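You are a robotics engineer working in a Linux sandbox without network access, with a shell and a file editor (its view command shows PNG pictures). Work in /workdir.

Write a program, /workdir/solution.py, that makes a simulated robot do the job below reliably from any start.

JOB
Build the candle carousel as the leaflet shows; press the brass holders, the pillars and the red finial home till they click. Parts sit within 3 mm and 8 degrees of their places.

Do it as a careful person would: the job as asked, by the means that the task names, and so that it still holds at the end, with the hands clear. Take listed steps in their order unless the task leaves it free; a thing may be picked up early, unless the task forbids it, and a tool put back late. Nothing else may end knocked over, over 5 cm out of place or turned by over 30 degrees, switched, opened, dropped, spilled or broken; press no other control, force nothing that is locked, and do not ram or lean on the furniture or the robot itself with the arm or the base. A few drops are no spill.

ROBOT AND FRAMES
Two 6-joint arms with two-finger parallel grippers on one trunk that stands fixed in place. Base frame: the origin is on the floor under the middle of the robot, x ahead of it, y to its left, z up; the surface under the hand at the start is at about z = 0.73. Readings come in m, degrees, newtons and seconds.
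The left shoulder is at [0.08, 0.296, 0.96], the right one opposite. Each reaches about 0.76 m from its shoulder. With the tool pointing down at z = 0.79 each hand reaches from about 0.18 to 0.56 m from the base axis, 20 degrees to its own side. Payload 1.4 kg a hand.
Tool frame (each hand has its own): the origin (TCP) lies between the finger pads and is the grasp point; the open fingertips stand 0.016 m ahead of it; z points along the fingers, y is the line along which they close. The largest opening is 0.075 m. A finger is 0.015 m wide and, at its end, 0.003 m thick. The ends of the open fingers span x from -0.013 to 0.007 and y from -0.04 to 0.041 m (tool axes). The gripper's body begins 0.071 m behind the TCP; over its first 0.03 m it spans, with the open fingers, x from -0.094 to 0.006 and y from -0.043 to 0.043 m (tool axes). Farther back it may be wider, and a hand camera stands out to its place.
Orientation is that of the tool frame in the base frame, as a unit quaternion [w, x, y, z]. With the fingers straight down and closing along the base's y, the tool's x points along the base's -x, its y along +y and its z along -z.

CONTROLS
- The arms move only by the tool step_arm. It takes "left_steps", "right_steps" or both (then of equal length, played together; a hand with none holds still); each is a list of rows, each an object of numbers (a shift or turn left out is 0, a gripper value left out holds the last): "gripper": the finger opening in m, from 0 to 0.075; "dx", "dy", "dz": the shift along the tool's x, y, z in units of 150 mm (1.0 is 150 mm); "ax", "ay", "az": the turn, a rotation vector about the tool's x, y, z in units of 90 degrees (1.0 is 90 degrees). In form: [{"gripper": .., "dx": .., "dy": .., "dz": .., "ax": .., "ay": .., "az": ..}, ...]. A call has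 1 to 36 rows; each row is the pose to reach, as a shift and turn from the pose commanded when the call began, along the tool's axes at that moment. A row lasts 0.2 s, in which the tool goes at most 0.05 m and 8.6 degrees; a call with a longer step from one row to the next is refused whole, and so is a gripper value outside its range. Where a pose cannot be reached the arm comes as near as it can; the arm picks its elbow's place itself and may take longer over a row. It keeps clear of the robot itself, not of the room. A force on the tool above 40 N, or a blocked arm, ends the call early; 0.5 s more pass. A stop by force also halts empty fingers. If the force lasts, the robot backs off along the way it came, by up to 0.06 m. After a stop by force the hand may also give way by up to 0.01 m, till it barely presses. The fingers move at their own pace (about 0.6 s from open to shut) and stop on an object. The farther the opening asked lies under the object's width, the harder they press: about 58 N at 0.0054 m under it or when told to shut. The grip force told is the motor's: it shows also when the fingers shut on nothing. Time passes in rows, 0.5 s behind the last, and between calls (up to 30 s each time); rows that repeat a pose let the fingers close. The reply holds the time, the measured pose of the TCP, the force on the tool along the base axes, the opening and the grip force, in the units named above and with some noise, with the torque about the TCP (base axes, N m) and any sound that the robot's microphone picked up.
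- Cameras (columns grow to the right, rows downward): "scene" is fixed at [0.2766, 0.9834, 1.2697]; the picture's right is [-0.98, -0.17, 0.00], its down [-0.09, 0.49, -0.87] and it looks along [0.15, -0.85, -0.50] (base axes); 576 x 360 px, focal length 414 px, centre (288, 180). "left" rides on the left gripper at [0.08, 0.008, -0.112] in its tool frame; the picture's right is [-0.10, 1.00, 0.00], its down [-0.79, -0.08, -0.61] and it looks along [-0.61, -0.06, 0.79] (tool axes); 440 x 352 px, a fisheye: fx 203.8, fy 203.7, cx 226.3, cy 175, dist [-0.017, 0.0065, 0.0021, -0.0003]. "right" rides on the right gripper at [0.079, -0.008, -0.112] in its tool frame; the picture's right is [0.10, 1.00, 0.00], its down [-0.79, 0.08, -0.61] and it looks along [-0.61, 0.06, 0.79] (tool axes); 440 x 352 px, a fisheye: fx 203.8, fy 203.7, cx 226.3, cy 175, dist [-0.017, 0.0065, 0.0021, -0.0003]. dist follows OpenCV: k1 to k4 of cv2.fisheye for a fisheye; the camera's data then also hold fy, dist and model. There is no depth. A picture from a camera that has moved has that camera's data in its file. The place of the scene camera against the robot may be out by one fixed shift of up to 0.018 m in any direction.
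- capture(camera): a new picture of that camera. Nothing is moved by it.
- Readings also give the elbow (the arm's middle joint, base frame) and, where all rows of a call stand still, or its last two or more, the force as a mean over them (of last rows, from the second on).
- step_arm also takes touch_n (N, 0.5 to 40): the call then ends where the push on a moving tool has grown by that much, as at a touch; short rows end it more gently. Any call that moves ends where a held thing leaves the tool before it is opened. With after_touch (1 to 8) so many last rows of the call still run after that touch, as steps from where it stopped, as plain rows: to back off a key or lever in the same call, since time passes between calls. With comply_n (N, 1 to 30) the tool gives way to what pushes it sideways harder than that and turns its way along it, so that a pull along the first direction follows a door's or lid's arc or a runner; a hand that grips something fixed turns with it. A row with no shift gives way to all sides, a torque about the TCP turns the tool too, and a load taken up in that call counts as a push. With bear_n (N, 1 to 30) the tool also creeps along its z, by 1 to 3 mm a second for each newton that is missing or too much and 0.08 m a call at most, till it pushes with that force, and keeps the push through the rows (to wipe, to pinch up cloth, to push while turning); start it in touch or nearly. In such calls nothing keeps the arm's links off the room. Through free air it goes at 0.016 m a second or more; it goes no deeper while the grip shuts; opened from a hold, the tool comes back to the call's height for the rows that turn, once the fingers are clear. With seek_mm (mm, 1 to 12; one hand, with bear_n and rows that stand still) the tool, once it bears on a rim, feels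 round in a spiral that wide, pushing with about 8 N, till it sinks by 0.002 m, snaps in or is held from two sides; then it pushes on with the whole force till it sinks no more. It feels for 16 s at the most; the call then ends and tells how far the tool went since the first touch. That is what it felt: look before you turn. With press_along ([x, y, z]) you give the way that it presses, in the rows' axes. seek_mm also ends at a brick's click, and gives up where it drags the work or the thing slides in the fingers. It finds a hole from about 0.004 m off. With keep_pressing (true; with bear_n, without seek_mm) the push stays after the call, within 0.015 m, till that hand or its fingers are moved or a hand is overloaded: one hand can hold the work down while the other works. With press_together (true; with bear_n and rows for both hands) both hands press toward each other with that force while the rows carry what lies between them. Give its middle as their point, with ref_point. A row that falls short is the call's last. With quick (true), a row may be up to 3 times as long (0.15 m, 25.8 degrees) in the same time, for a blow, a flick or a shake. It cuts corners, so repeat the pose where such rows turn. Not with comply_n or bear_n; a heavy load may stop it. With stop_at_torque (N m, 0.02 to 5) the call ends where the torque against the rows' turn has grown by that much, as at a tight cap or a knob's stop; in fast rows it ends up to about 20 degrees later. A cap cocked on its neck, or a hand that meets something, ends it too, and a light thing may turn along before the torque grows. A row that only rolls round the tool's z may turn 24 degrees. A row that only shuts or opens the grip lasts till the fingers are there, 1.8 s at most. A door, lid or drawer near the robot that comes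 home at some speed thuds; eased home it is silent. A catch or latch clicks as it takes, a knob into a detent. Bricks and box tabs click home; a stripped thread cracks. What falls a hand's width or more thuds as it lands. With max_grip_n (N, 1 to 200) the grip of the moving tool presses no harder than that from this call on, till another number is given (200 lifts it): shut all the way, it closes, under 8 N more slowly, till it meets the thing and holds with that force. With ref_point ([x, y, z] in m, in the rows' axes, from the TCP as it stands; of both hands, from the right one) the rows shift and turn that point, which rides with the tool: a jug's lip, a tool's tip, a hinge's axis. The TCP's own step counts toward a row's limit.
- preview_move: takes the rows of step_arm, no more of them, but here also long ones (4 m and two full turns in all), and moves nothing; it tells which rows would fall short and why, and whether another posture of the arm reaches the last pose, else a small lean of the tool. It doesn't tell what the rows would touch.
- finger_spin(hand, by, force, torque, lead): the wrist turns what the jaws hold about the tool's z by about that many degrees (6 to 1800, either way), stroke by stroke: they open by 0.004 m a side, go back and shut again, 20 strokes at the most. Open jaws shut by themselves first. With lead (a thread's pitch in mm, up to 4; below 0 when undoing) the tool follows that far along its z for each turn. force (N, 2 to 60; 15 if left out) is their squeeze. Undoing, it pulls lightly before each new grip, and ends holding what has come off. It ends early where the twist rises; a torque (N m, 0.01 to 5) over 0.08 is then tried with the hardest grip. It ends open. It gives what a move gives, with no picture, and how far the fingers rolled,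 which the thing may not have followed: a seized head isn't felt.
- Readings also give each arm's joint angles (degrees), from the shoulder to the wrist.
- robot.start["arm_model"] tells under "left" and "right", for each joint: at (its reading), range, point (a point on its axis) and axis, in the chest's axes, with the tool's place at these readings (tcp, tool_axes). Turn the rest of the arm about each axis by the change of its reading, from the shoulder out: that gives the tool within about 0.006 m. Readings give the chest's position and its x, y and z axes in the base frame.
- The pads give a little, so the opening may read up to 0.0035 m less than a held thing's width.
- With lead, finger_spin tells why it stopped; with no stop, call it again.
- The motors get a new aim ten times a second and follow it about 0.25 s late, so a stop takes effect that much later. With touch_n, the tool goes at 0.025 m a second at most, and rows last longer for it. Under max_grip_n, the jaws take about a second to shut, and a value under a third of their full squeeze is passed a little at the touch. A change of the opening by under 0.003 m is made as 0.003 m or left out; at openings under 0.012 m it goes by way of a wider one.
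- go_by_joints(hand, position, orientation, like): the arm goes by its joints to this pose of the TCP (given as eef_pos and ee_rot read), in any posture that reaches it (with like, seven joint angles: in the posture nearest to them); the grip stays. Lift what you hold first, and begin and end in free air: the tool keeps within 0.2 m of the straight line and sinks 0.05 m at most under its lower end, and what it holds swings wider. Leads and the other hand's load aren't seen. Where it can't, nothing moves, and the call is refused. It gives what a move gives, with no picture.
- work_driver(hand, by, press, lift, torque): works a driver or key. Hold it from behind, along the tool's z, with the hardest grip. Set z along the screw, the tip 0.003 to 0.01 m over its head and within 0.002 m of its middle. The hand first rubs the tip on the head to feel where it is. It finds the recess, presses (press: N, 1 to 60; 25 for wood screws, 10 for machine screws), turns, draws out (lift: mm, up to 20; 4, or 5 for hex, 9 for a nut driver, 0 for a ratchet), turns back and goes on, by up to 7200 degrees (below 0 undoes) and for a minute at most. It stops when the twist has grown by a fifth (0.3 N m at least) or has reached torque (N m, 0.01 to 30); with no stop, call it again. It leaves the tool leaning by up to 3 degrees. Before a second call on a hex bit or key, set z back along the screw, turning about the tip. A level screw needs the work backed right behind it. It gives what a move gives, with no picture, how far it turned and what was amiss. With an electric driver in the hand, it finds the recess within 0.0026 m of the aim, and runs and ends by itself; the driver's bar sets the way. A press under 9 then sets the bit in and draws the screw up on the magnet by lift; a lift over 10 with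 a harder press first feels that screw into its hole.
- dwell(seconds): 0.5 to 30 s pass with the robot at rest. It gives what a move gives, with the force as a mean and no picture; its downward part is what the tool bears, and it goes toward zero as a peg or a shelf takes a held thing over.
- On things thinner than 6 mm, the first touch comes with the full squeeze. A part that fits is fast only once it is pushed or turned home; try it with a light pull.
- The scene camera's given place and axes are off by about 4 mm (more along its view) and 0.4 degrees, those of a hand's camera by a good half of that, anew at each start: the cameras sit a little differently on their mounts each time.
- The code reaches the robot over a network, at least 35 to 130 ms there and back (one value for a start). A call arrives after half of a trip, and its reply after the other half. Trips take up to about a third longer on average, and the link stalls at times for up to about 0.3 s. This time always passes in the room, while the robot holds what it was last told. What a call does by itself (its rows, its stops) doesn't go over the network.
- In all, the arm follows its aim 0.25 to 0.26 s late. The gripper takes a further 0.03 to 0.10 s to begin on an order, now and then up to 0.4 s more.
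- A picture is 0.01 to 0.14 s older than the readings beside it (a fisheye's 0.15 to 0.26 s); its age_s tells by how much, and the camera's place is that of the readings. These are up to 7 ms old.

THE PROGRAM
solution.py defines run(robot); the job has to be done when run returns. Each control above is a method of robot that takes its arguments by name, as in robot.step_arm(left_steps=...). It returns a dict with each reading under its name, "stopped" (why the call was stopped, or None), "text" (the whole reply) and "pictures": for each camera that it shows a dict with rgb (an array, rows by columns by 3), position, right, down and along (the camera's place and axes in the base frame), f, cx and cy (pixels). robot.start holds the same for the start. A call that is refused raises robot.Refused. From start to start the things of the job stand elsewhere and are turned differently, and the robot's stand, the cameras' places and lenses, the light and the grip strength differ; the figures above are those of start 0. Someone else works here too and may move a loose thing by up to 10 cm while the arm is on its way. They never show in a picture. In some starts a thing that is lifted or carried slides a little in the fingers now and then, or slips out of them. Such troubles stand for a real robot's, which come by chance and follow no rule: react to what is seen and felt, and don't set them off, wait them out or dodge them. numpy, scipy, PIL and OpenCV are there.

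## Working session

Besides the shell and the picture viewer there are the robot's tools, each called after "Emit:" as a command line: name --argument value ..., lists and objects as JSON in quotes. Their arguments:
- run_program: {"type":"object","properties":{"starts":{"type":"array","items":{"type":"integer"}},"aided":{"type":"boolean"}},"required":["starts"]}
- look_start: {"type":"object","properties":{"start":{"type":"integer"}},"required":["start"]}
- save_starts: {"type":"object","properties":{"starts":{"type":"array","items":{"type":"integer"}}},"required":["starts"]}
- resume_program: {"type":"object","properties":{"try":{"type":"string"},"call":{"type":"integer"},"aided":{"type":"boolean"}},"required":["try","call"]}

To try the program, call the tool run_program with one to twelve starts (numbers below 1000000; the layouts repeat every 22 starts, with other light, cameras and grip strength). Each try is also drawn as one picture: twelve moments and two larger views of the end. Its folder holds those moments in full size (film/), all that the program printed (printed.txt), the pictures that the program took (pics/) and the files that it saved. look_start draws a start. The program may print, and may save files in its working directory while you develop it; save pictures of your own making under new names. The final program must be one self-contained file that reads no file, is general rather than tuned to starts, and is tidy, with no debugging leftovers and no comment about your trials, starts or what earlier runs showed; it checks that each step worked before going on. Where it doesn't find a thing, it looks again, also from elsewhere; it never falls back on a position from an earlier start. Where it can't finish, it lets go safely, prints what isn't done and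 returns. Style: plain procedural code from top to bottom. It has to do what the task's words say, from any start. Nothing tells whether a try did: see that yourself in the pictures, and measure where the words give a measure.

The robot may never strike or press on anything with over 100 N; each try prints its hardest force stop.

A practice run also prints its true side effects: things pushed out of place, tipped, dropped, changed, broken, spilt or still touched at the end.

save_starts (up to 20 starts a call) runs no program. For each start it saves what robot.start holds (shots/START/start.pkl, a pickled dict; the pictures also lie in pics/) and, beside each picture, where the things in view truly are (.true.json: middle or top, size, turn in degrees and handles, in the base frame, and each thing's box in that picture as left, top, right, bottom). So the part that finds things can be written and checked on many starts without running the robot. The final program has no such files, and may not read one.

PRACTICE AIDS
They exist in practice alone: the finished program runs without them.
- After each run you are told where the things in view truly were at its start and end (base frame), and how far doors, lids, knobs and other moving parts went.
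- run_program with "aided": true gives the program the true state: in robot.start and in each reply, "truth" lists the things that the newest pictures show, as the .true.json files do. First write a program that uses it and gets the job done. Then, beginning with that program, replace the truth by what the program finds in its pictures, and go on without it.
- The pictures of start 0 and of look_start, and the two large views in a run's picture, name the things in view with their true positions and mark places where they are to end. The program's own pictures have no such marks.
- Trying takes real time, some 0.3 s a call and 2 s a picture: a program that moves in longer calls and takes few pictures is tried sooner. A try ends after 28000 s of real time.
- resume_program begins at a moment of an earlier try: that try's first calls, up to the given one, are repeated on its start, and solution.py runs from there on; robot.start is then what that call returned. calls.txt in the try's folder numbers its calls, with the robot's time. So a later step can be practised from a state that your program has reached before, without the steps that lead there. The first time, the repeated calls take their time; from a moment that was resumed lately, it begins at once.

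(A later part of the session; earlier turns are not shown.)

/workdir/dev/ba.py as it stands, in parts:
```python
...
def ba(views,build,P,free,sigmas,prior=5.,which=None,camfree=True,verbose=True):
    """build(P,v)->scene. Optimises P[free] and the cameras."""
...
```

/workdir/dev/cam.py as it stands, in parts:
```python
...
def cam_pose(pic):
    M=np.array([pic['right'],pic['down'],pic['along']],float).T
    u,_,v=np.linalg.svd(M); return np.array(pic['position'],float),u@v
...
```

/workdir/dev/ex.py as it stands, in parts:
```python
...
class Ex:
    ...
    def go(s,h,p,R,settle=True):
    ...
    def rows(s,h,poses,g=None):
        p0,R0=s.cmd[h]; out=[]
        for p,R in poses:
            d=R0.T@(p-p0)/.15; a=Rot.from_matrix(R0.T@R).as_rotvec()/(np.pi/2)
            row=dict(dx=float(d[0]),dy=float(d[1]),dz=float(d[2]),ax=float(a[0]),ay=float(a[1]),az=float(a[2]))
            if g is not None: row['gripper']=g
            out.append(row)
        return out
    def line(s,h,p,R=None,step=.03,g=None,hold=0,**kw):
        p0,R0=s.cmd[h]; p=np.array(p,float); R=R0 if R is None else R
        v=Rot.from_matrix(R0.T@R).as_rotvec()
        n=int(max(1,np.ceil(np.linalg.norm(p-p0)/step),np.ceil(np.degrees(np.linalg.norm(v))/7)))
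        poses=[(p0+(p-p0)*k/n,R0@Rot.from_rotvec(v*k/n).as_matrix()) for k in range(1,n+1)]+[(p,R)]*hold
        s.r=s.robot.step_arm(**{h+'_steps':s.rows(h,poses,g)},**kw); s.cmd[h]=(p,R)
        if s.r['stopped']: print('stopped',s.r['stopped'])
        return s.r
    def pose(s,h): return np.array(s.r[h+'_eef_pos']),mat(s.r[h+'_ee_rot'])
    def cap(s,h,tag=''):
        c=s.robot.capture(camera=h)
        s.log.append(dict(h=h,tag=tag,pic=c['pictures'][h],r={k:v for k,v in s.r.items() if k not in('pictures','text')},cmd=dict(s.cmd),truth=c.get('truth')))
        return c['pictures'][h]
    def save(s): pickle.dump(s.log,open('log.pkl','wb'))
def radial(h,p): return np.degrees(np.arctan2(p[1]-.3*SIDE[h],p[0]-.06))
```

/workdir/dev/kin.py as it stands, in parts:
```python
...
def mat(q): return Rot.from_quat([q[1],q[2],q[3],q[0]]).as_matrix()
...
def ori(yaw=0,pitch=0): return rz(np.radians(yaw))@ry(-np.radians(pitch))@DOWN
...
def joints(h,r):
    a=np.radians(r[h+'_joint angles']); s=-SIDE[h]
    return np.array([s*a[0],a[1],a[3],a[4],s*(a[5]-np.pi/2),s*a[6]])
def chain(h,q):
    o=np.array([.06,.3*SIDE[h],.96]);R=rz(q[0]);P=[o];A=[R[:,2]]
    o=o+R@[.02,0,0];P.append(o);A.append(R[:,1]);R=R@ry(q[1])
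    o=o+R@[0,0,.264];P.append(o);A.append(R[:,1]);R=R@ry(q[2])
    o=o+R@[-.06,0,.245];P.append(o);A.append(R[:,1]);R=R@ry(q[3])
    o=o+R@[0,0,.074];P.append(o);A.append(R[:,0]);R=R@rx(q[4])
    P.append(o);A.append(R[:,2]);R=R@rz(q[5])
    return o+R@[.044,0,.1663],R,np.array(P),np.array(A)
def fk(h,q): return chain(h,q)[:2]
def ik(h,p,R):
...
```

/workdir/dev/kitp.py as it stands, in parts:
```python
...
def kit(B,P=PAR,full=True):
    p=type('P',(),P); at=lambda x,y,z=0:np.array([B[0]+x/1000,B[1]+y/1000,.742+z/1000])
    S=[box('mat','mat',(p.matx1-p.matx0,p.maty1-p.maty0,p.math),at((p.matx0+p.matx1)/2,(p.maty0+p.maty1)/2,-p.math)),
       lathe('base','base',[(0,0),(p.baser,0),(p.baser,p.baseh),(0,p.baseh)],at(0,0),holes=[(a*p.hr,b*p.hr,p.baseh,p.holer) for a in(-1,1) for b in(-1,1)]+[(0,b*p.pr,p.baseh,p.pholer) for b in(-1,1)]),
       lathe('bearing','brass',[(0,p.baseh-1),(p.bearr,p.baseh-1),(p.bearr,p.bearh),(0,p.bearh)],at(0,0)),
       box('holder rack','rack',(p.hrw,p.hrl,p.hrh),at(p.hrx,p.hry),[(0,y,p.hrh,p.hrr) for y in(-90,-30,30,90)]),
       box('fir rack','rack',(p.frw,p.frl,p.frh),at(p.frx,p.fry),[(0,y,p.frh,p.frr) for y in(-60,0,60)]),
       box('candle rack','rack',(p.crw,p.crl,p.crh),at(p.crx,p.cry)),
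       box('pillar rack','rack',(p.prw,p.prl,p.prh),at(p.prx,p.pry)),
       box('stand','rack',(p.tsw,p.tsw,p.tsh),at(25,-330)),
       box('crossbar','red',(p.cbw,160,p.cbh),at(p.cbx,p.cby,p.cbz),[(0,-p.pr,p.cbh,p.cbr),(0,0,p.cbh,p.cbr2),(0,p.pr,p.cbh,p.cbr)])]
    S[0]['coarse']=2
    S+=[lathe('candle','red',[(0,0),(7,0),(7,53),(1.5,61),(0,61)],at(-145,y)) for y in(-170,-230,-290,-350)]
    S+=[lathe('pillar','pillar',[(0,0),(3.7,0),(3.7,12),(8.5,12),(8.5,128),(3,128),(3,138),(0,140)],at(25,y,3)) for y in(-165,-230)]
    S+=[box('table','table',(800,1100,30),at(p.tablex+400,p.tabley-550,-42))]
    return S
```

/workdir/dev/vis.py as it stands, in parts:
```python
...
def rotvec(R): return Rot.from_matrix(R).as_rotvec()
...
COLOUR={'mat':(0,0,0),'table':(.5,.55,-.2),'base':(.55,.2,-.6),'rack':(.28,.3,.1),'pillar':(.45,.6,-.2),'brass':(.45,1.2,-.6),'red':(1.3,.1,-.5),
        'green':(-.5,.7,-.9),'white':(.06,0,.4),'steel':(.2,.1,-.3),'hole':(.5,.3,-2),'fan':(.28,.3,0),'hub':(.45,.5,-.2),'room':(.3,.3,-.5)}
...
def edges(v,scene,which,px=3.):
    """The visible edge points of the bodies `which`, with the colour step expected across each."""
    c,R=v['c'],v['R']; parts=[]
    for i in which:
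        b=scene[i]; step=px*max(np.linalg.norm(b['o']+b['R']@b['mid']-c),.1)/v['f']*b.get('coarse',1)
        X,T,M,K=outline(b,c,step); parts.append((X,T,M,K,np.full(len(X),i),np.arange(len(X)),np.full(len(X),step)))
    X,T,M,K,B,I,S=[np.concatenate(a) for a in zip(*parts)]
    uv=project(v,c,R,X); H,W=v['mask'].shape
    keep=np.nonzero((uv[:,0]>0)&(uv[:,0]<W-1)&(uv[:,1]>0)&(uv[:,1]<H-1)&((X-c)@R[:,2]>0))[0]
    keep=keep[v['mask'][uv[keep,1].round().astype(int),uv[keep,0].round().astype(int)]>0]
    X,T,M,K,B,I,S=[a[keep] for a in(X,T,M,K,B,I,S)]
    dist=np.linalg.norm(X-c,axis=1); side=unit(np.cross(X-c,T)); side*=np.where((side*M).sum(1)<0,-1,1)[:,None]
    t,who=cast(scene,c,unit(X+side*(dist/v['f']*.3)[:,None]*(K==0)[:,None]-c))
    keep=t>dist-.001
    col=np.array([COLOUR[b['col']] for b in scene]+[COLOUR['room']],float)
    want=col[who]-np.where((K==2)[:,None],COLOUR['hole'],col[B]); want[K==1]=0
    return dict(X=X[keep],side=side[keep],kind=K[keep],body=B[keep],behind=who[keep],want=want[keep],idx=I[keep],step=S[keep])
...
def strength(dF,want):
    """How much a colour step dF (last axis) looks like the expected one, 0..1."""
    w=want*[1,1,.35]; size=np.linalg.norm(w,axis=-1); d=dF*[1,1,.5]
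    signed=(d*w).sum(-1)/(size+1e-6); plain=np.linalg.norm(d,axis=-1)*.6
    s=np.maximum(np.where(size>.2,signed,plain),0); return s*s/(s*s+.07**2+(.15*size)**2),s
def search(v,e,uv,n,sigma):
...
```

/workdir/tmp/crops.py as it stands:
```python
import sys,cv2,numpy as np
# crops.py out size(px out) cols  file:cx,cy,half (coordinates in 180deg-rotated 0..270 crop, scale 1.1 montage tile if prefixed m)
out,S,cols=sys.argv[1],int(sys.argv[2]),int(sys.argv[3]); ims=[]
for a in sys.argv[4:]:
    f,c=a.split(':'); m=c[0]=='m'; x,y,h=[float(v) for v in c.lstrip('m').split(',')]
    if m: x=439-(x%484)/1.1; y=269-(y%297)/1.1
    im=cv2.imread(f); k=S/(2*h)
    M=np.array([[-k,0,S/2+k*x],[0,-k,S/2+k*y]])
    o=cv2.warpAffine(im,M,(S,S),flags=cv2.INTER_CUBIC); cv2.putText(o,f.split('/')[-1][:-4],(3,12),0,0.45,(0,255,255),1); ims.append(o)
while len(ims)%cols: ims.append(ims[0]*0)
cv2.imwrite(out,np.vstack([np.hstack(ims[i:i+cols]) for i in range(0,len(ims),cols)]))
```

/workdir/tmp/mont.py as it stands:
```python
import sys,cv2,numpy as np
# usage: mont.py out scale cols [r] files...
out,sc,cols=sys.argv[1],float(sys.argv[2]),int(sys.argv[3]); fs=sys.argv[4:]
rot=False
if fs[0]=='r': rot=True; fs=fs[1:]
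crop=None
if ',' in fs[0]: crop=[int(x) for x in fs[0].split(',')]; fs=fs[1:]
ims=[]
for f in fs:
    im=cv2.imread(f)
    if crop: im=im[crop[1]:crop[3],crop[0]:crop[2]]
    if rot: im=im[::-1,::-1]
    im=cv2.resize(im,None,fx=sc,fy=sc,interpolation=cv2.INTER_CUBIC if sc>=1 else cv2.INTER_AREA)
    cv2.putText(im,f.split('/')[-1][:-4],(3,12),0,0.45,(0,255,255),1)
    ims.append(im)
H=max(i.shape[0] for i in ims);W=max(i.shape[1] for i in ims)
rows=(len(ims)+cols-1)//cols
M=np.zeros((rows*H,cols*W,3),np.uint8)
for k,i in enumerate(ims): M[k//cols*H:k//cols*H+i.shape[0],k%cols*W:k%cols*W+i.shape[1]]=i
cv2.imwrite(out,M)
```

View /workdir/tmp/a.png

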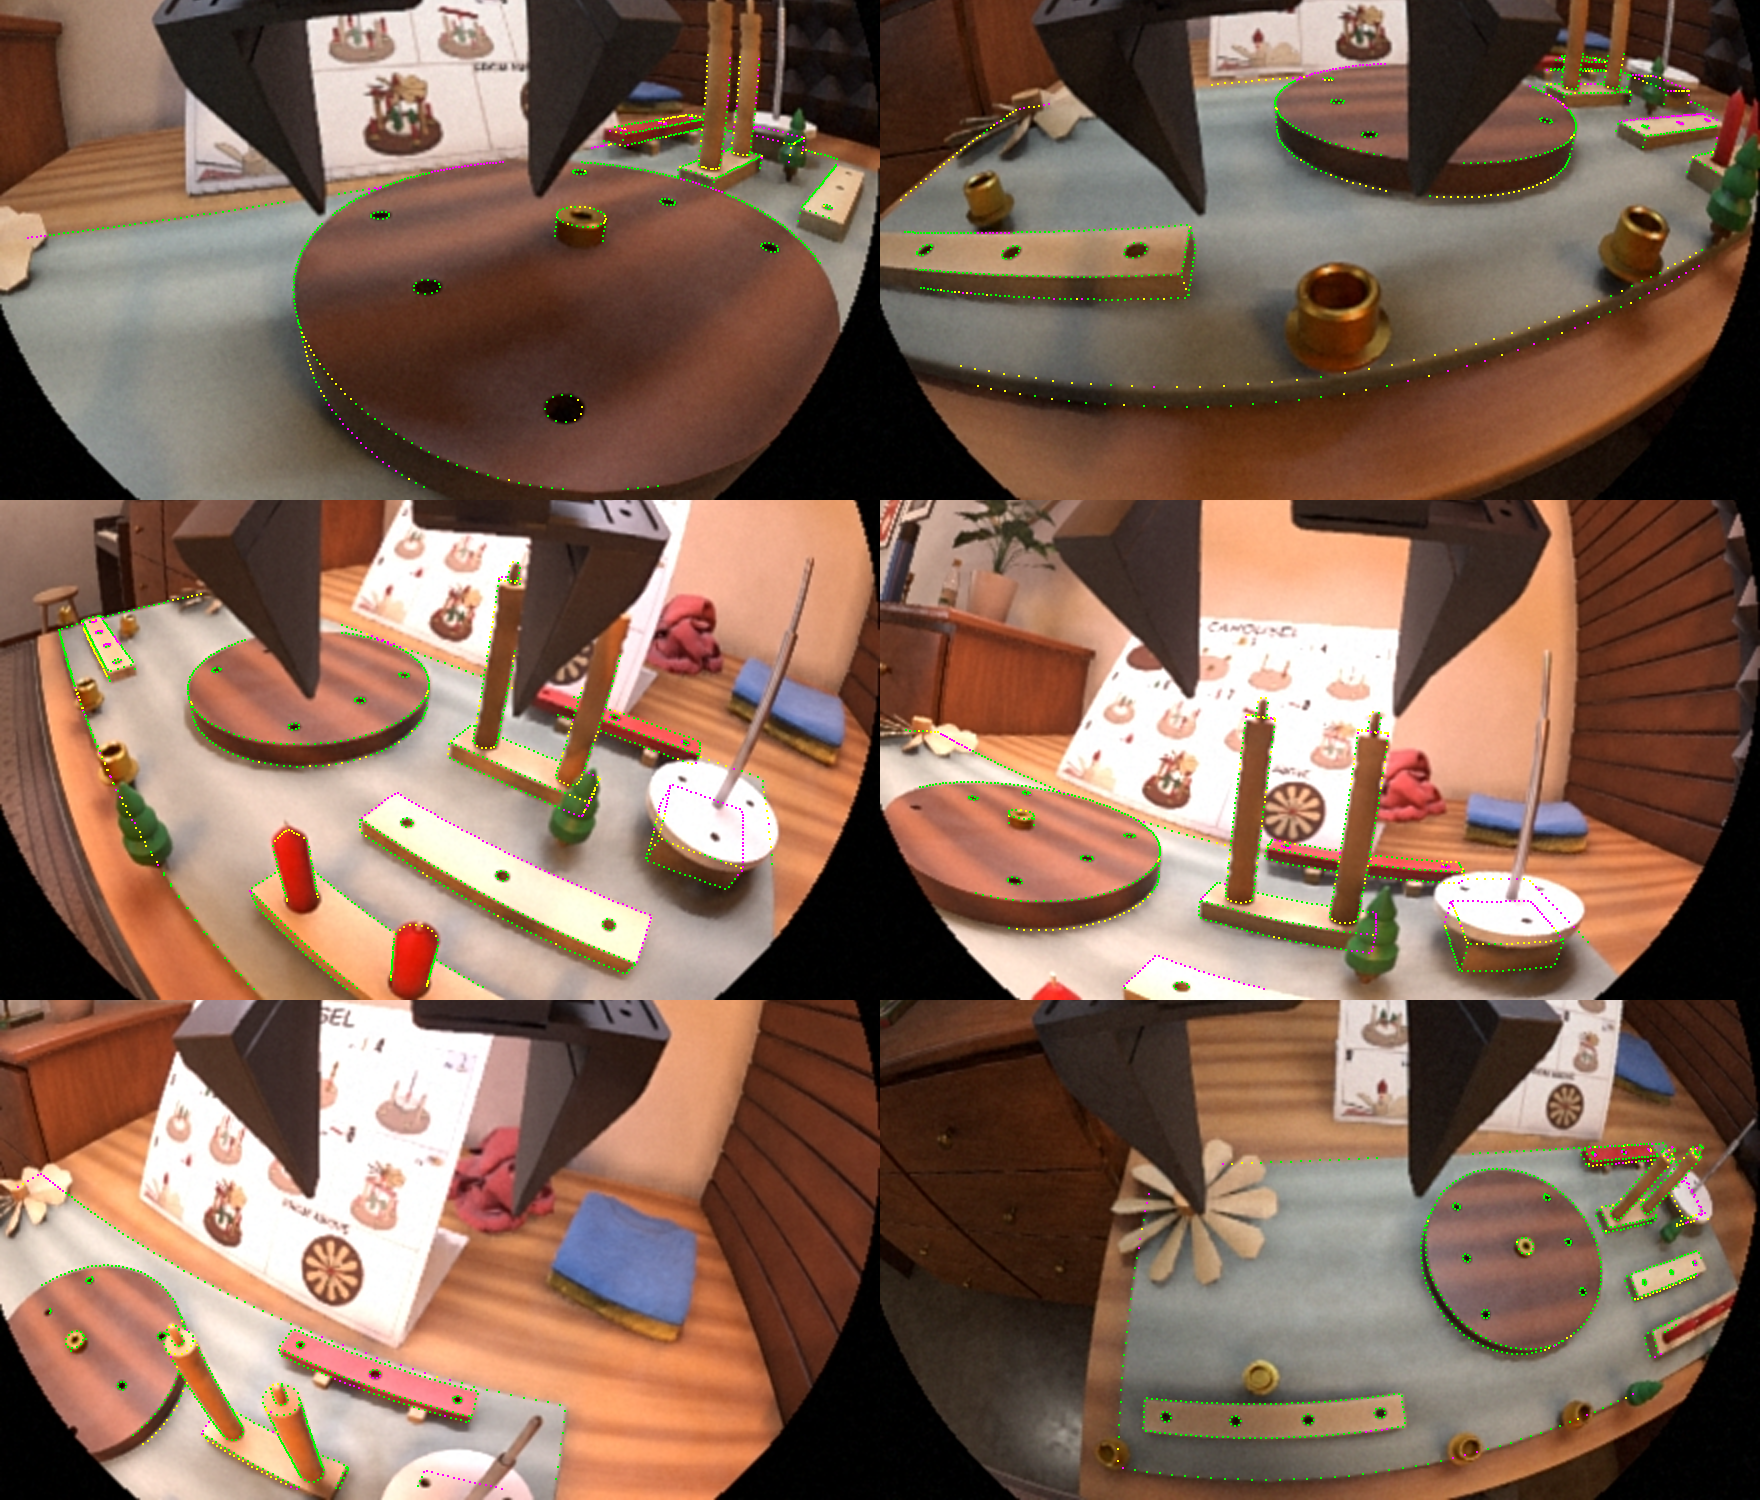

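```bash
cd /workdir; python3 - <<'E'
import re
s=open('dev/vis.py').read()
s=s.replace("want=col[who]-np.where((K==2)[:,None],COLOUR['hole'],col[B]); want[K==1]=0","want=col[who]-col[B]; want[K==1]=0; want[K==2]=(0,0,2)")
s=s.replace("s=np.maximum(np.where(size>.2,signed,plain),0);","s=np.where(size>.2,np.maximum(signed,.35*plain),plain);")
open('dev/vis.py','w').write(s)
s=open('dev/kitp.py').read()
s=s.replace("[(0,0),(p.baser,0),(p.baser,p.baseh),(0,p.baseh)]","[(0,p.basez),(p.baser,p.basez),(p.baser,p.baseh),(0,p.baseh)]")
open('dev/kitp.py','w').write(s)
E
cat > tmp/t4.py <<'E'
import sys,pickle,time; sys.path.insert(0,'dev')
from kin import *; from kitp import *; from ba import *
V,P=pickle.load(open('tmp/ba6.pkl','rb'))
B=np.array([.475,.07,0]); P=dict(P,basez=3,cbr=3.3,cbr2=4.2)
free=[k for k in P if k not in('basech','bearhole','tablex','tabley','cbx','cby','cbw')]
P=ba(V,lambda P,v:kit(B,P),P,free,[2,2,1.5,1.5,1.5,1.5,1.5,1,1,1,1,1],verbose=False)
pickle.dump((V,P),open('tmp/ba6b.pkl','wb'))
L=pickle.load(open('runs/005_start6/log.pkl','rb'))
idx=[i for i,v in pickle.load(open('tmp/views6.pkl','rb')) if v['n']>200]
np.set_printoptions(precision=2,suppress=True,linewidth=170)
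for i,v in zip(idx,V):
    l=L[i];h=l['h'];p,R=np.array(l['r'][h+'_eef_pos']),mat(l['r'][h+'_ee_rot']); c0,R0=cam_pose(l['pic'])
    q=ik(h,p,R); _,_,O,A=chain(h,q)
    J=np.vstack([np.cross(A,c0-O).T,A.T]); x=np.r_[v['c']-c0,rotvec(v['R']@R0.T)]
    qc=ik(h,*l['cmd'][h])
    print(i,h,np.degrees(q).round(),'dq',np.degrees(np.linalg.solve(J,x)),'read-cmd',np.degrees(q-qc))
E
python3 tmp/t4.py
```

```text
matx0=-189.63(0.12), matx1=148.79(0.19), maty0=-397.98(0.22), maty1=399.45(0.34), math=0.90(0.35), baser=107.72(0.06), baseh=19.94(0.09), hr=61.01(0.08), pr=65.96(0.12), holer=4.18(0.07), pholer=4.18(0.09), bearr=9.79(0.09), bearh=29.36(0.17), hrx=-135.24(0.13), hry=260.57(0.20), hrl=220.65(0.31), hrw=30.24(0.07), hrh=12.30(0.15), hrr=4.66(0.05), frx=-69.90(0.12), fry=-230.06(0.14), frl=160.08(0.37), frw=30.68(0.19), frh=11.81(0.12), frr=3.24(0.13), crx=-144.92(0.11), cry=-259.80(0.20), crl=219.85(0.40), crw=30.20(0.14), crh=15.26(0.20), prx=25.32(0.14), pry=-197.52(0.15), prl=104.52(0.30), prw=30.15(0.22), prh=13.74(0.13), tsw=59.49(0.30), tsh=19.48(0.27), cbz=12.96(0.17), cbh=10.01(0.15), cbr=3.03(0.21), cbr2=4.11(0.28), basez=2.59(0.13)
0 left [-27.  51.  63.  49.  -6. -19.] dq [ 0.08  0.59 -0.47 -0.33 -0.92 -2.73] read-cmd [-0.23 -0.91  1.07  1.26  0.96  0.64]
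1 left [-21.  44.  86.  25.  10.  18.] dq [-0.03  0.92 -1.05  0.14 -1.05 -3.19] read-cmd [ 0.08  1.99 -0.85  1.35 -0.85 -0.73]
2 left [-21.  33. 112.  -2.   1.   1.] dq [ 0.05  0.63 -0.7   0.01 -0.56 -2.77] read-cmd [-0.23  1.86 -0.85  1.55  1.11  0.55]
3 left [-24.  41.  88.  33. -12. -39.] dq [ 0.64  0.27  0.03 -0.74 -0.78 -2.38] read-cmd [ 0.06 -1.4   1.28 -1.4   0.85  0.56]
4 left [-14.  42.  73.  63.  -1.  -0.] dq [ 0.38  0.63 -0.59 -0.69 -1.01 -3.01] read-cmd [ 0.46 -1.18  0.49 -1.06 -0.8  -0.47]
5 left [ 0. 32. 82. 65. -0. -0.] dq [ 0.55  0.81 -0.78 -0.59 -0.69 -2.78] read-cmd [ 0.26  1.16 -0.89 -1.08 -0.46 -0.42]
6 left [19. 37. 83. 62. -0. -0.] dq [ 0.52  0.91 -1.06 -0.14 -0.43 -2.78] read-cmd [ 0.39 -0.97  0.41  1.33 -0.24 -0.29]
7 left [ 11.  34. 105.  43.  -0.  -0.] dq [ 0.43  1.01 -0.92 -0.31 -0.43 -2.66] read-cmd [-0.05  1.49 -0.3   1.09 -0.32 -0.35]
8 left [  7.  20. 136.  -8.  -0.  -0.] dq [ 0.66  0.66 -0.88 -0.06 -0.23 -2.8 ] read-cmd [ 0.38  1.66 -1.14  2.11 -0.27 -0.25]
9 left [-25.  29. 113.  36.   0.  -0.] dq [ 0.17  0.41 -0.01 -1.28 -1.04 -2.84] read-cmd [-0.47 -1.33  1.26 -1.37  0.14 -0.31]
10 left [-28.  13. 142.  -1. -10. -20.] dq [ 1.04  0.64 -0.3  -0.77 -0.45 -2.02] read-cmd [ 0.3   1.42 -0.96  1.6   0.95  0.62]
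11 left [17. 28. 86. 64. -1. -1.] dq [ 0.64  0.85 -0.9  -0.52 -0.45 -2.66] read-cmd [ 0.25 -1.55  1.21 -1.45 -1.25 -0.72]
14 left [ 5. 56. 42. 72.  4. 28.] dq [-0.1   1.76 -3.01  0.97 -0.54 -3.23] read-cmd [-0.08 -1.33  0.51 -0.66 -0.97 -0.68]
15 left [ 0. 25. 68. 85.  1.  1.] dq [ 0.44  0.48 -0.46 -0.67 -0.46 -2.69] read-cmd [ 0.04 -0.68 -0.53 -1.19  0.93  0.59]
24 right [ 19.  24. 102.  54.  -0.  -1.] dq [ 0.89 -2.01  1.45 -1.72  1.93 -1.59] read-cmd [ 0.42 -0.36 -0.48  0.99 -0.49 -0.73]
25 right [ 29.  12. 123.  16.  -1.  -1.] dq [ 0.97 -2.29  1.46 -1.15  2.14 -1.56] read-cmd [ 0.02  1.27 -0.99  1.03 -0.93 -0.67]
26 right [ 10.   2. 146. -11.  -1.  -0.] dq [ 0.36 -3.37  2.08 -0.8   1.66 -1.87] read-cmd [-0.09  1.1  -0.71  1.11 -0.52 -0.38]
27 right [ 34.   3. 143. -22.  23.  14.] dq [ 1.74 -3.24  2.15 -0.64  2.89 -1.47] read-cmd [-0.01 -0.8   0.89  1.12 -1.11 -0.77]
28 right [  6.  -4. 160. -44.   1.   1.] dq [ 0.95 -6.57  2.32  2.86  2.99 -1.46] read-cmd [-0.04  0.83 -0.98  1.76  0.94  0.8 ]
29 right [  6. -13. 131.  11.   1.   0.] dq [ 0.76 -3.19  0.73  0.68  2.22 -1.6 ] read-cmd [ 0.09  0.21  0.69 -1.24  0.94  0.42]
30 right [12. 36. 58. 64.  1.  0.] dq [ 0.51 -2.17  2.12 -1.83  2.18 -1.57] read-cmd [-0.29 -1.43  1.76 -1.33  1.02  0.45]
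31 right [12. 43. 48. 65.  1.  1.] dq [ 0.85 -2.51  2.95 -2.16  2.21 -1.56] read-cmd [ 0.37 -0.99  0.67  1.4   0.96  0.57]
32 right [-2. 42. 52. 63.  1.  1.] dq [ 0.24 -2.49  2.84 -1.97  1.95 -1.76] read-cmd [-0.2   2.06 -1.13  1.34  0.57  0.67]
33 right [21. 42. 53. 60. -0.  0.] dq [ 0.81 -2.16  2.3  -1.87  2.07 -1.57] read-cmd [-0.02 -1.38  0.22  0.69 -0.46  0.44]
34 right [38. 43. 49. 67. -0.  0.] dq [ 0.94 -1.15  0.82 -1.36  2.08 -1.48] read-cmd [ 0.1  -1.36  0.99 -0.91 -0.25  0.22]
35 right [40. 43. 56. 50. -0.  0.] dq [ 0.78 -1.6   1.78 -1.84  2.18 -1.54] read-cmd [-0.1  -1.19 -0.8   1.13 -0.41  0.44]
36 right [42. 23. 96. 43. -0.  0.] dq [ 1.01 -1.17  0.4  -0.82  2.38 -1.24] read-cmd [-0.36  1.34 -0.86  1.03 -0.36  0.  ]
37 right [ 46.  18. 127.   2.  -1.   0.] dq [ 1.07 -1.74  1.17 -1.22  2.47 -1.48] read-cmd [-0.27  1.47 -0.82  1.02 -0.63  0.27]
38 right [ 26.   3. 136.  21.  -0.  -0.] dq [ 1.02 -2.67  1.29 -0.88  2.2  -1.31] read-cmd [-0.    0.81 -0.82 -0.93 -0.12 -0.21]
39 right [ -0.   5. 118.  56.   1.   0.] dq [ 0.09 -2.89  1.88 -1.89  1.8  -1.95] read-cmd [-0.08 -0.78  1.07 -0.86  0.57  0.26]
```

```bash
cd /workdir
cat > solution.py <<'E'
import sys; sys.path.insert(0,'/workdir/dev')
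from ex import *
np.set_printoptions(precision=2,suppress=True,linewidth=200)
def run(robot):
    e=Ex(robot); h='left'; rec=[]
    e.go('right',[0.3,-0.35,1.02],ori(0,0))
    p=np.array([.56,.15,.83]); R=ori(radial(h,p),30); e.go(h,p,R)
    q0=ik(h,p,R)
    def show(tag):
        q=ik(h,*e.pose(h)); qc=ik(h,*e.cmd[h]); rec.append((tag,q,qc,e.r[h+'_wrist_force'],e.r[h+'_ft_torque'],e.r['time']))
        print(tag,'cmd',np.degrees(qc-q0),'q',np.degrees(q-q0),'lag',np.degrees(qc-q),'F',e.r[h+'_wrist_force'],e.r[h+'_ft_torque'])
    show('start')
    for k in range(3): e.r=robot.dwell(seconds=2); show('dwell')
    s=np.array([1,1,-1,1,1,1.])
    for a in list(np.arange(.5,3.1,.5))+[3.1,3.2,3.3,3.4]+list(np.arange(3,-2.1,-.5))+[-2.1,-2.2,-2.3]:
        e.line(h,*fk(h,q0+np.radians(a)*s)); show('step')
    for k in range(2): e.r=robot.dwell(seconds=2); show('dwell')
    for g in [.075,.05,.03,.015,0]:
        e.line(h,*e.cmd[h],g=g,hold=3); e.cap(h,'fing'); print(e.r['left_opening'],e.r['left_gripper_force'])
    p=np.array([.51,.11,.80]); e.line(h,p,R); q0=ik(h,p,R); show('above'); e.cap(h,'press')
    for z in np.arange(.79,.70,-.01):
        e.line(h,[p[0],p[1],z],R,step=.005,hold=2); show('z%.3f'%z); print('   ',e.pose(h)[0]*1000); e.cap(h,'press')
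        if e.r['stopped'] or e.r['left_wrist_force'][2]>30: break
    e.line(h,p,R); show('up'); e.cap(h,'press')
    e.save(); pickle.dump(rec,open('rec.pkl','wb'))
E
```

```text
(no output)
```

Emit:
run_program --starts '[6]'

```text
start 6: the program ran to its end; ended at 67 s after 67 calls; force stops 0; side effects: none; picture: runs/006_start6/film.png
truly, at the start (base frame, m): carousel base middle [0.475, 0.07, 0.757], turned -90.0 degrees; small candle middle [0.33, -0.1, 0.774], turned -90.0 degrees; small candle middle [0.33, -0.16, 0.774], turned -90.0 degrees; small candle middle [0.33, -0.22, 0.774], turned -90.0 degrees; small candle middle [0.33, -0.28, 0.774], turned -90.0 degrees; white turntable middle [0.5, -0.26, 0.837], turned -90.0 degrees; wooden fir middle [0.277, -0.197, 0.76], turned 24.0 degrees; wooden fir middle [0.286, -0.026, 0.772], turned -75.0 degrees; wooden fir middle [0.455, -0.177, 0.772], turned -54.0 degrees; red crossbar middle [0.593, -0.17, 0.759], turned -90.0 degrees; fan wheel middle [0.561, 0.412, 0.757], turned 18.0 degrees; turned pillar middle [0.5, -0.095, 0.815], turned -90.0 degrees; turned pillar middle [0.5, -0.16, 0.815], turned -90.0 degrees; brass candle holder middle [0.294, 0.172, 0.756], turned 8.0 degrees; brass candle holder middle [0.3, 0.467, 0.756], turned -169.0 degrees; brass candle holder middle [0.379, 0.338, 0.756], turned -78.0 degrees
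truly, at the end (base frame, m): carousel base middle [0.475, 0.07, 0.757], turned -90.0 degrees; small candle middle [0.33, -0.1, 0.774], turned -90.0 degrees; small candle middle [0.33, -0.16, 0.774], turned -90.0 degrees; small candle middle [0.33, -0.22, 0.774], turned -90.0 degrees; small candle middle [0.33, -0.28, 0.774], turned -90.0 degrees; white turntable middle [0.5, -0.26, 0.837], turned -90.0 degrees; wooden fir middle [0.277, -0.197, 0.76], turned 24.0 degrees; wooden fir middle [0.286, -0.026, 0.772], turned -75.0 degrees; wooden fir middle [0.455, -0.177, 0.772], turned -54.0 degrees; red crossbar middle [0.593, -0.17, 0.759], turned -90.0 degrees; fan wheel middle [0.561, 0.412, 0.757], turned 18.0 degrees; turned pillar middle [0.5, -0.095, 0.815], turned -90.0 degrees; turned pillar middle [0.5, -0.16, 0.815], turned -90.0 degrees; brass candle holder middle [0.294, 0.172, 0.756], turned 8.0 degrees; brass candle holder middle [0.3, 0.467, 0.756], turned -169.0 degrees; brass candle holder middle [0.379, 0.338, 0.756], turned -78.0 degrees
ell cmd [-2.3 -2.3  2.3 -2.3 -2.3 -2.3] q [-2.08  0.15  1.03 -0.49 -1.48 -1.86] lag [-0.22 -2.45  1.27 -1.81 -0.82 -0.44] F [3.5, 0.0, -0.5] [-0.03, 0.06, -0.01]
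0.0749 0.1
0.05 0.1
0.0299 0.1
0.0151 0.0
0.0 45.3
above cmd [0. 0. 0. 0. 0. 0.] q [ 0.27  2.57 -1.04  2.24  1.24  1.01] lag [-0.27 -2.57  1.04 -2.24 -1.24 -1.01] F [3.6, -1.0, -1.3] [-0.01, 0.09, -0.07]
z0.790 cmd [ 0.    1.17  0.57 -1.74  0.    0.  ] q [ 0.24  2.4  -0.67  0.11  1.13  0.63] lag [-0.24 -1.23  1.23 -1.84 -1.13 -0.63] F [2.7, -0.4, -0.3] [0.0, 0.08, -0.02]
    [506.7 110.6 783.6]
z0.780 cmd [ 0.    2.39  1.05 -3.44  0.    0.  ] q [ 0.29  2.42 -0.05 -1.89  1.16  0.63] lag [-0.29 -0.03  1.09 -1.55 -1.16 -0.63] F [1.4, 0.3, 1.0] [0.01, 0.07, -0.01]
    [510.5 109.3 783. ]
z0.770 cmd [ 0.    3.66  1.44 -5.1   0.    0.  ] q [ 0.24  2.52  0.38 -3.5   1.09  0.54] lag [-0.24  1.14  1.06 -1.6  -1.09 -0.54] F [0.5, -0.2, 1.8] [0.02, 0.05, -0.05]
    [513.5 107.7 782.3]
z0.760 cmd [ 0.    4.98  1.75 -6.73  0.    0.  ] q [ 0.25  3.08  0.6  -4.92  1.18  0.58] lag [-0.25  1.9   1.15 -1.81 -1.18 -0.58] F [0.0, 0.5, 4.2] [0.0, 0.05, -0.02]
    [515.8 106.6 778.7]
z0.750 cmd [ 0.    6.35  1.97 -8.32  0.    0.  ] q [ 0.17  3.25  0.71 -5.87  0.95  0.48] lag [-0.17  3.1   1.26 -2.44 -0.95 -0.48] F [-4.0, 0.9, 8.0] [0.01, 0.11, 0.0]
    [518.1 105.5 778.2]
z0.740 cmd [ 0.    7.77  2.1  -9.86  0.    0.  ] q [ 0.19  3.58  0.62 -6.99  0.99  0.54] lag [-0.19  4.18  1.48 -2.87 -0.99 -0.54] F [-6.3, 1.6, 11.4] [0.02, 0.08, -0.02]
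    [521.7 104.  777.6]
z0.730 cmd [  0.     9.23   2.14 -11.37   0.     0.  ] q [ 0.16  4.06  0.63 -9.15  0.76  0.46] lag [-0.16  5.17  1.51 -2.22 -0.76 -0.46] F [-5.6, 3.0, 15.1] [0.04, 0.12, -0.03]
    [528.2 101.6 777.2]
z0.720 cmd [  0.    10.73   2.1  -12.83   0.     0.  ] q [  0.18   4.48   0.73 -11.17   0.79   0.58] lag [-0.18  6.24  1.37 -1.66 -0.79 -0.58] F [-9.3, 4.4, 18.5] [0.05, 0.13, -0.01]
    [533.6  99.5 776.6]
z0.710 cmd [  0.    12.27   1.97 -14.24   0.     0.  ] q [  0.11   5.32   0.5  -13.91   0.67   0.48] lag [-0.11  6.94  1.47 -0.33 -0.67 -0.48] F [-10.0, 4.7, 20.5] [0.04, 0.11, -0.01]
    [541.9  95.5 775.7]
z0.700 cmd [  0.    13.84   1.76 -15.6    0.     0.  ] q [  0.12   6.85   0.07 -18.56   0.37   0.51] lag [-0.12  7.    1.69  2.95 -0.37 -0.51] F [-9.2, 4.1, 19.4] [0.04, 0.08, -0.03]
    [556.2  90.4 774.3]
up cmd [0. 0. 0. 0. 0. 0.] q [ 0.25  1.54 -0.07 -2.15  0.44  0.5 ] lag [-0.25 -1.54  0.07  2.15 -0.44 -0.5 ] F [2.2, -0.6, -1.1] [-0.01, -0.08, -0.02]
```

```bash
cd /workdir; head -28 runs/006_start6/printed.txt | sed 's/cmd \[\([^]]*\)\] //' | cut -c1-150; F=($(ls runs/006_start6/pics/*_left.png | tail -n +2)); python3 tmp/mont.py tmp/a.png 2 3 r 110,90,350,250 ${F[0]} ${F[2]} ${F[4]} ${F[7]} ${F[12]} ${F[15]}
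```

```text
start q [ 0.2  -0.34  0.79  1.31  0.14 -0.41] lag [-0.2   0.34 -0.79 -1.31 -0.14  0.41] F [-1.0, 0.6, -0.1] [0.0, 0.06, 0.03]
dwell q [ 0.18 -0.3   0.68  1.39  0.13 -0.42] lag [-0.18  0.3  -0.68 -1.39 -0.13  0.42] F [-2.0, 1.5, -0.4] [0.02, 0.06, 0.01]
dwell q [ 0.12 -0.34  0.73  1.28 -0.05 -0.56] lag [-0.12  0.34 -0.73 -1.28  0.05  0.56] F [-0.6, 0.3, -0.4] [-0.02, 0.05, 0.05]
dwell q [ 0.17 -0.25  0.54  1.36  0.11 -0.43] lag [-0.17  0.25 -0.54 -1.36 -0.11  0.43] F [-2.1, 0.7, 0.3] [0.0, 0.07, 0.01]
step q [ 0.39 -0.22  0.53  1.36  0.21 -0.23] lag [ 0.11  0.72 -1.03 -0.86  0.29  0.73] F [-2.9, 1.1, -0.5] [-0.03, 0.01, 0.03]
step q [ 0.5  -0.28  0.14  1.34  0.21  0.38] lag [ 0.5   1.28 -1.14 -0.34  0.79  0.62] F [-3.3, 0.6, 0.9] [0.06, 0.04, 0.02]
step q [ 1.23 -0.22 -0.09  1.27  0.45  0.69] lag [ 0.27  1.72 -1.41  0.23  1.05  0.81] F [-4.6, 0.7, 0.0] [0.02, -0.02, 0.03]
step q [ 1.66  0.11 -0.74  1.39  0.69  1.29] lag [ 0.34  1.89 -1.26  0.61  1.31  0.71] F [-3.5, 0.5, 0.2] [0.0, 0.0, 0.05]
step q [ 2.27  0.91 -1.39  1.42  1.62  1.9 ] lag [ 0.23  1.59 -1.11  1.08  0.88  0.6 ] F [-4.1, 0.9, -0.5] [-0.01, -0.08, 0.06]
step q [ 2.77  1.22 -1.4   1.34  2.02  2.41] lag [ 0.23  1.78 -1.6   1.66  0.98  0.59] F [-4.0, 0.9, -0.2] [0.04, -0.08, 0.05]
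step q [ 2.84  1.25 -1.45  1.36  2.19  2.55] lag [ 0.26  1.85 -1.65  1.74  0.91  0.55] F [-4.7, 0.1, 0.6] [0.0, -0.04, 0.04]
step q [ 2.85  1.26 -1.49  1.39  2.2   2.56] lag [ 0.35  1.94 -1.71  1.81  1.    0.64] F [-4.2, 1.4, -0.3] [0.03, -0.04, 0.04]
step q [ 2.93  1.44 -1.52  1.47  2.26  2.63] lag [ 0.37  1.86 -1.78  1.83  1.04  0.67] F [-4.3, 1.0, 1.1] [0.04, -0.04, 0.05]
step q [ 3.03  1.53 -1.61  1.57  2.43  2.69] lag [ 0.37  1.87 -1.79  1.83  0.97  0.71] F [-5.0, 0.4, -0.4] [0.02, -0.09, 0.01]
step q [ 3.02  1.49 -1.98  1.86  2.41  2.68] lag [-0.02  1.51 -1.02  1.14  0.59  0.32] F [-3.7, 0.9, 0.5] [0.01, -0.08, 0.03]
step q [ 2.74  1.52 -2.06  2.04  2.21  2.57] lag [-0.24  0.98 -0.44  0.46  0.29 -0.07] F [-3.2, 0.9, 0.6] [-0.02, -0.04, 0.0]
step q [ 2.46  1.57 -2.23  2.17  1.99  2.47] lag [-0.46  0.43  0.23 -0.17  0.01 -0.47] F [-0.8, 0.2, 0.1] [-0.01, -0.04, -0.06]
step q [ 1.86  1.44 -1.98  2.    2.04  2.34] lag [-0.36  0.06  0.48 -0.5  -0.54 -0.84] F [2.0, 0.2, 0.5] [0.04, 0.02, -0.03]
step q [ 1.31  1.47 -1.81  1.99  1.97  1.56] lag [-0.31 -0.47  0.81 -0.99 -0.97 -0.56] F [3.2, -0.8, -0.2] [0.03, 0.03, -0.06]
step q [ 0.83  1.34 -1.24  1.68  1.56  1.31] lag [-0.33 -0.84  0.74 -1.18 -1.06 -0.81] F [2.5, -1.1, 0.1] [-0.02, 0.05, -0.03]
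step q [ 0.31  1.48 -1.31  1.76  1.03  0.55] lag [-0.31 -1.48  1.31 -1.76 -1.03 -0.55] F [3.2, -1.2, 0.4] [0.02, 0.06, -0.02]
step q [-0.11  1.34 -0.21  0.83  0.55  0.  ] lag [-0.39 -1.84  0.71 -1.33 -1.05 -0.5 ] F [3.1, 0.4, -0.9] [-0.03, 0.05, -0.07]
step q [-0.78  1.3  -0.2   0.66  0.07 -0.18] lag [-0.22 -2.3   1.2  -1.66 -1.07 -0.82] F [4.6, -1.5, -0.7] [-0.04, 0.07, -0.03]
step q [-1.1   1.16 -0.02  0.43 -0.42 -0.73] lag [-0.4  -2.66  1.52 -1.93 -1.08 -0.77] F [4.5, -1.1, -0.8] [0.0, 0.04, -0.02]
step q [-1.72  0.7   0.55 -0.12 -0.93 -1.32] lag [-0.28 -2.7   1.45 -1.88 -1.07 -0.68] F [4.0, -0.9, -1.3] [0.04, 0.09, -0.04]
step q [-1.71  0.59  0.63 -0.21 -1.   -1.52] lag [-0.39 -2.69  1.47 -1.89 -1.1  -0.58] F [3.8, -0.8, -0.6] [-0.01, 0.08, -0.05]
step q [-1.77  0.49  0.57 -0.16 -1.05 -1.57] lag [-0.43 -2.69  1.63 -2.04 -1.15 -0.63] F [4.4, -2.0, 0.5] [-0.03, 0.09, -0.07]
step q [-2.08  0.21  1.03 -0.54 -1.48 -1.86] lag [-0.22 -2.51  1.27 -1.76 -0.82 -0.44] F [3.8, -1.1, -0.8] [-0.02, 0.07, -0.01]
```

View /workdir/tmp/a.png

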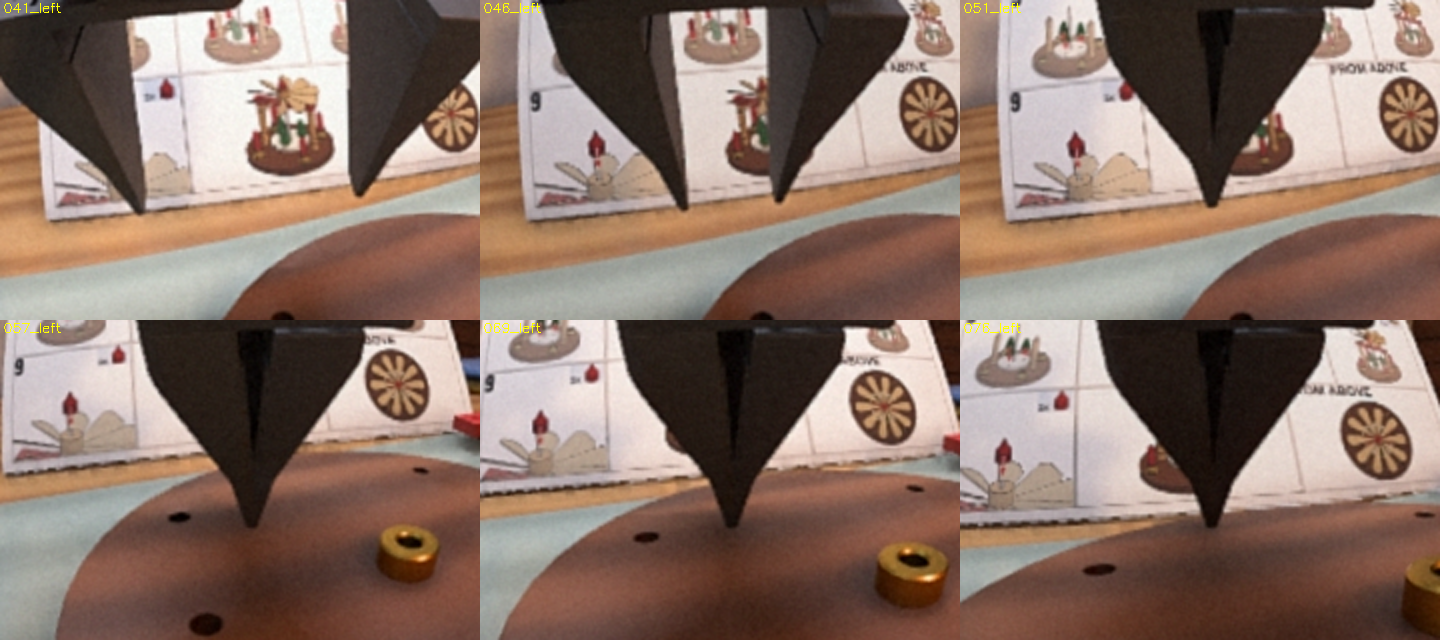

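```bash
cd /workdir
cat >> dev/ex.py <<'E'
def precise(h,r):
    q=joints(h,r); p=np.array(r[h+'_eef_pos']); Rr=mat(r[h+'_ee_rot']); p0,R0,O,A=chain(h,q)
    J=np.vstack([np.cross(A,p0-O).T/1e-4,A.T/8e-4,np.eye(6)/6e-4])
    return q+np.linalg.lstsq(J,np.r_[(p-p0)/1e-4,Rot.from_matrix(Rr@R0.T).as_rotvec()/8e-4,np.zeros(6)],rcond=None)[0]
def play(e,h,qs,g=None,**kw):
    poses=[fk(h,q) for q in qs]
    e.r=e.robot.step_arm(**{h+'_steps':e.rows(h,poses,g)},**kw); e.cmd[h]=poses[-1]
    if e.r['stopped']: print('stopped',e.r['stopped'])
    return precise(h,e.r)
E
cat > solution.py <<'E'
import sys; sys.path.insert(0,'/workdir/dev')
from ex import *
np.set_printoptions(precision=2,suppress=True,linewidth=200)
def run(robot):
    e=Ex(robot); h='left'; D=np.degrees; rad=np.radians
    p=np.array([.52,.11,.82]); R=ori(radial(h,p),30); e.go(h,p,R)
    q=precise(h,e.r); q=play(e,h,[q,q]); e.cap(h,'b')
    for j,amps in [(3,[1.6,2,2.3,2.6,3,3.5,4,5]),(4,[1,1.2,1.4,1.6,1.9,2.2,2.6,3.2]),(0,[.4,.5,.6,.7,.8,1,1.3,1.6]),(2,[1.4,1.7,2,2.2,2.4,2.7,3,3.5]),(1,[1.6,2,2.3,2.6,2.9,3.2,3.5,4]),(5,[.8,1,1.3,1.6,2,3])]:
        I=np.eye(6)[j]
        for a in amps:
            out=[];oth=0
            for s in (1,1,-1,-1):
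                q2=play(e,h,[q,q+s*rad(a)*I,q]); out.append(D(q2-q)[j]); oth=max(oth,abs(D(q2-q)*(1-I)).max()); q=q2
                if a==amps[-1]: e.cap(h,'b%d'%j)
            print(j,a,np.array(out),'others %.2f'%oth)
    for k in range(4):
        e.r=robot.dwell(seconds=3); print(D(precise(h,e.r)-q),e.r['left_eef_pos'])
    e.save()
E
```

```text
(no output)
```

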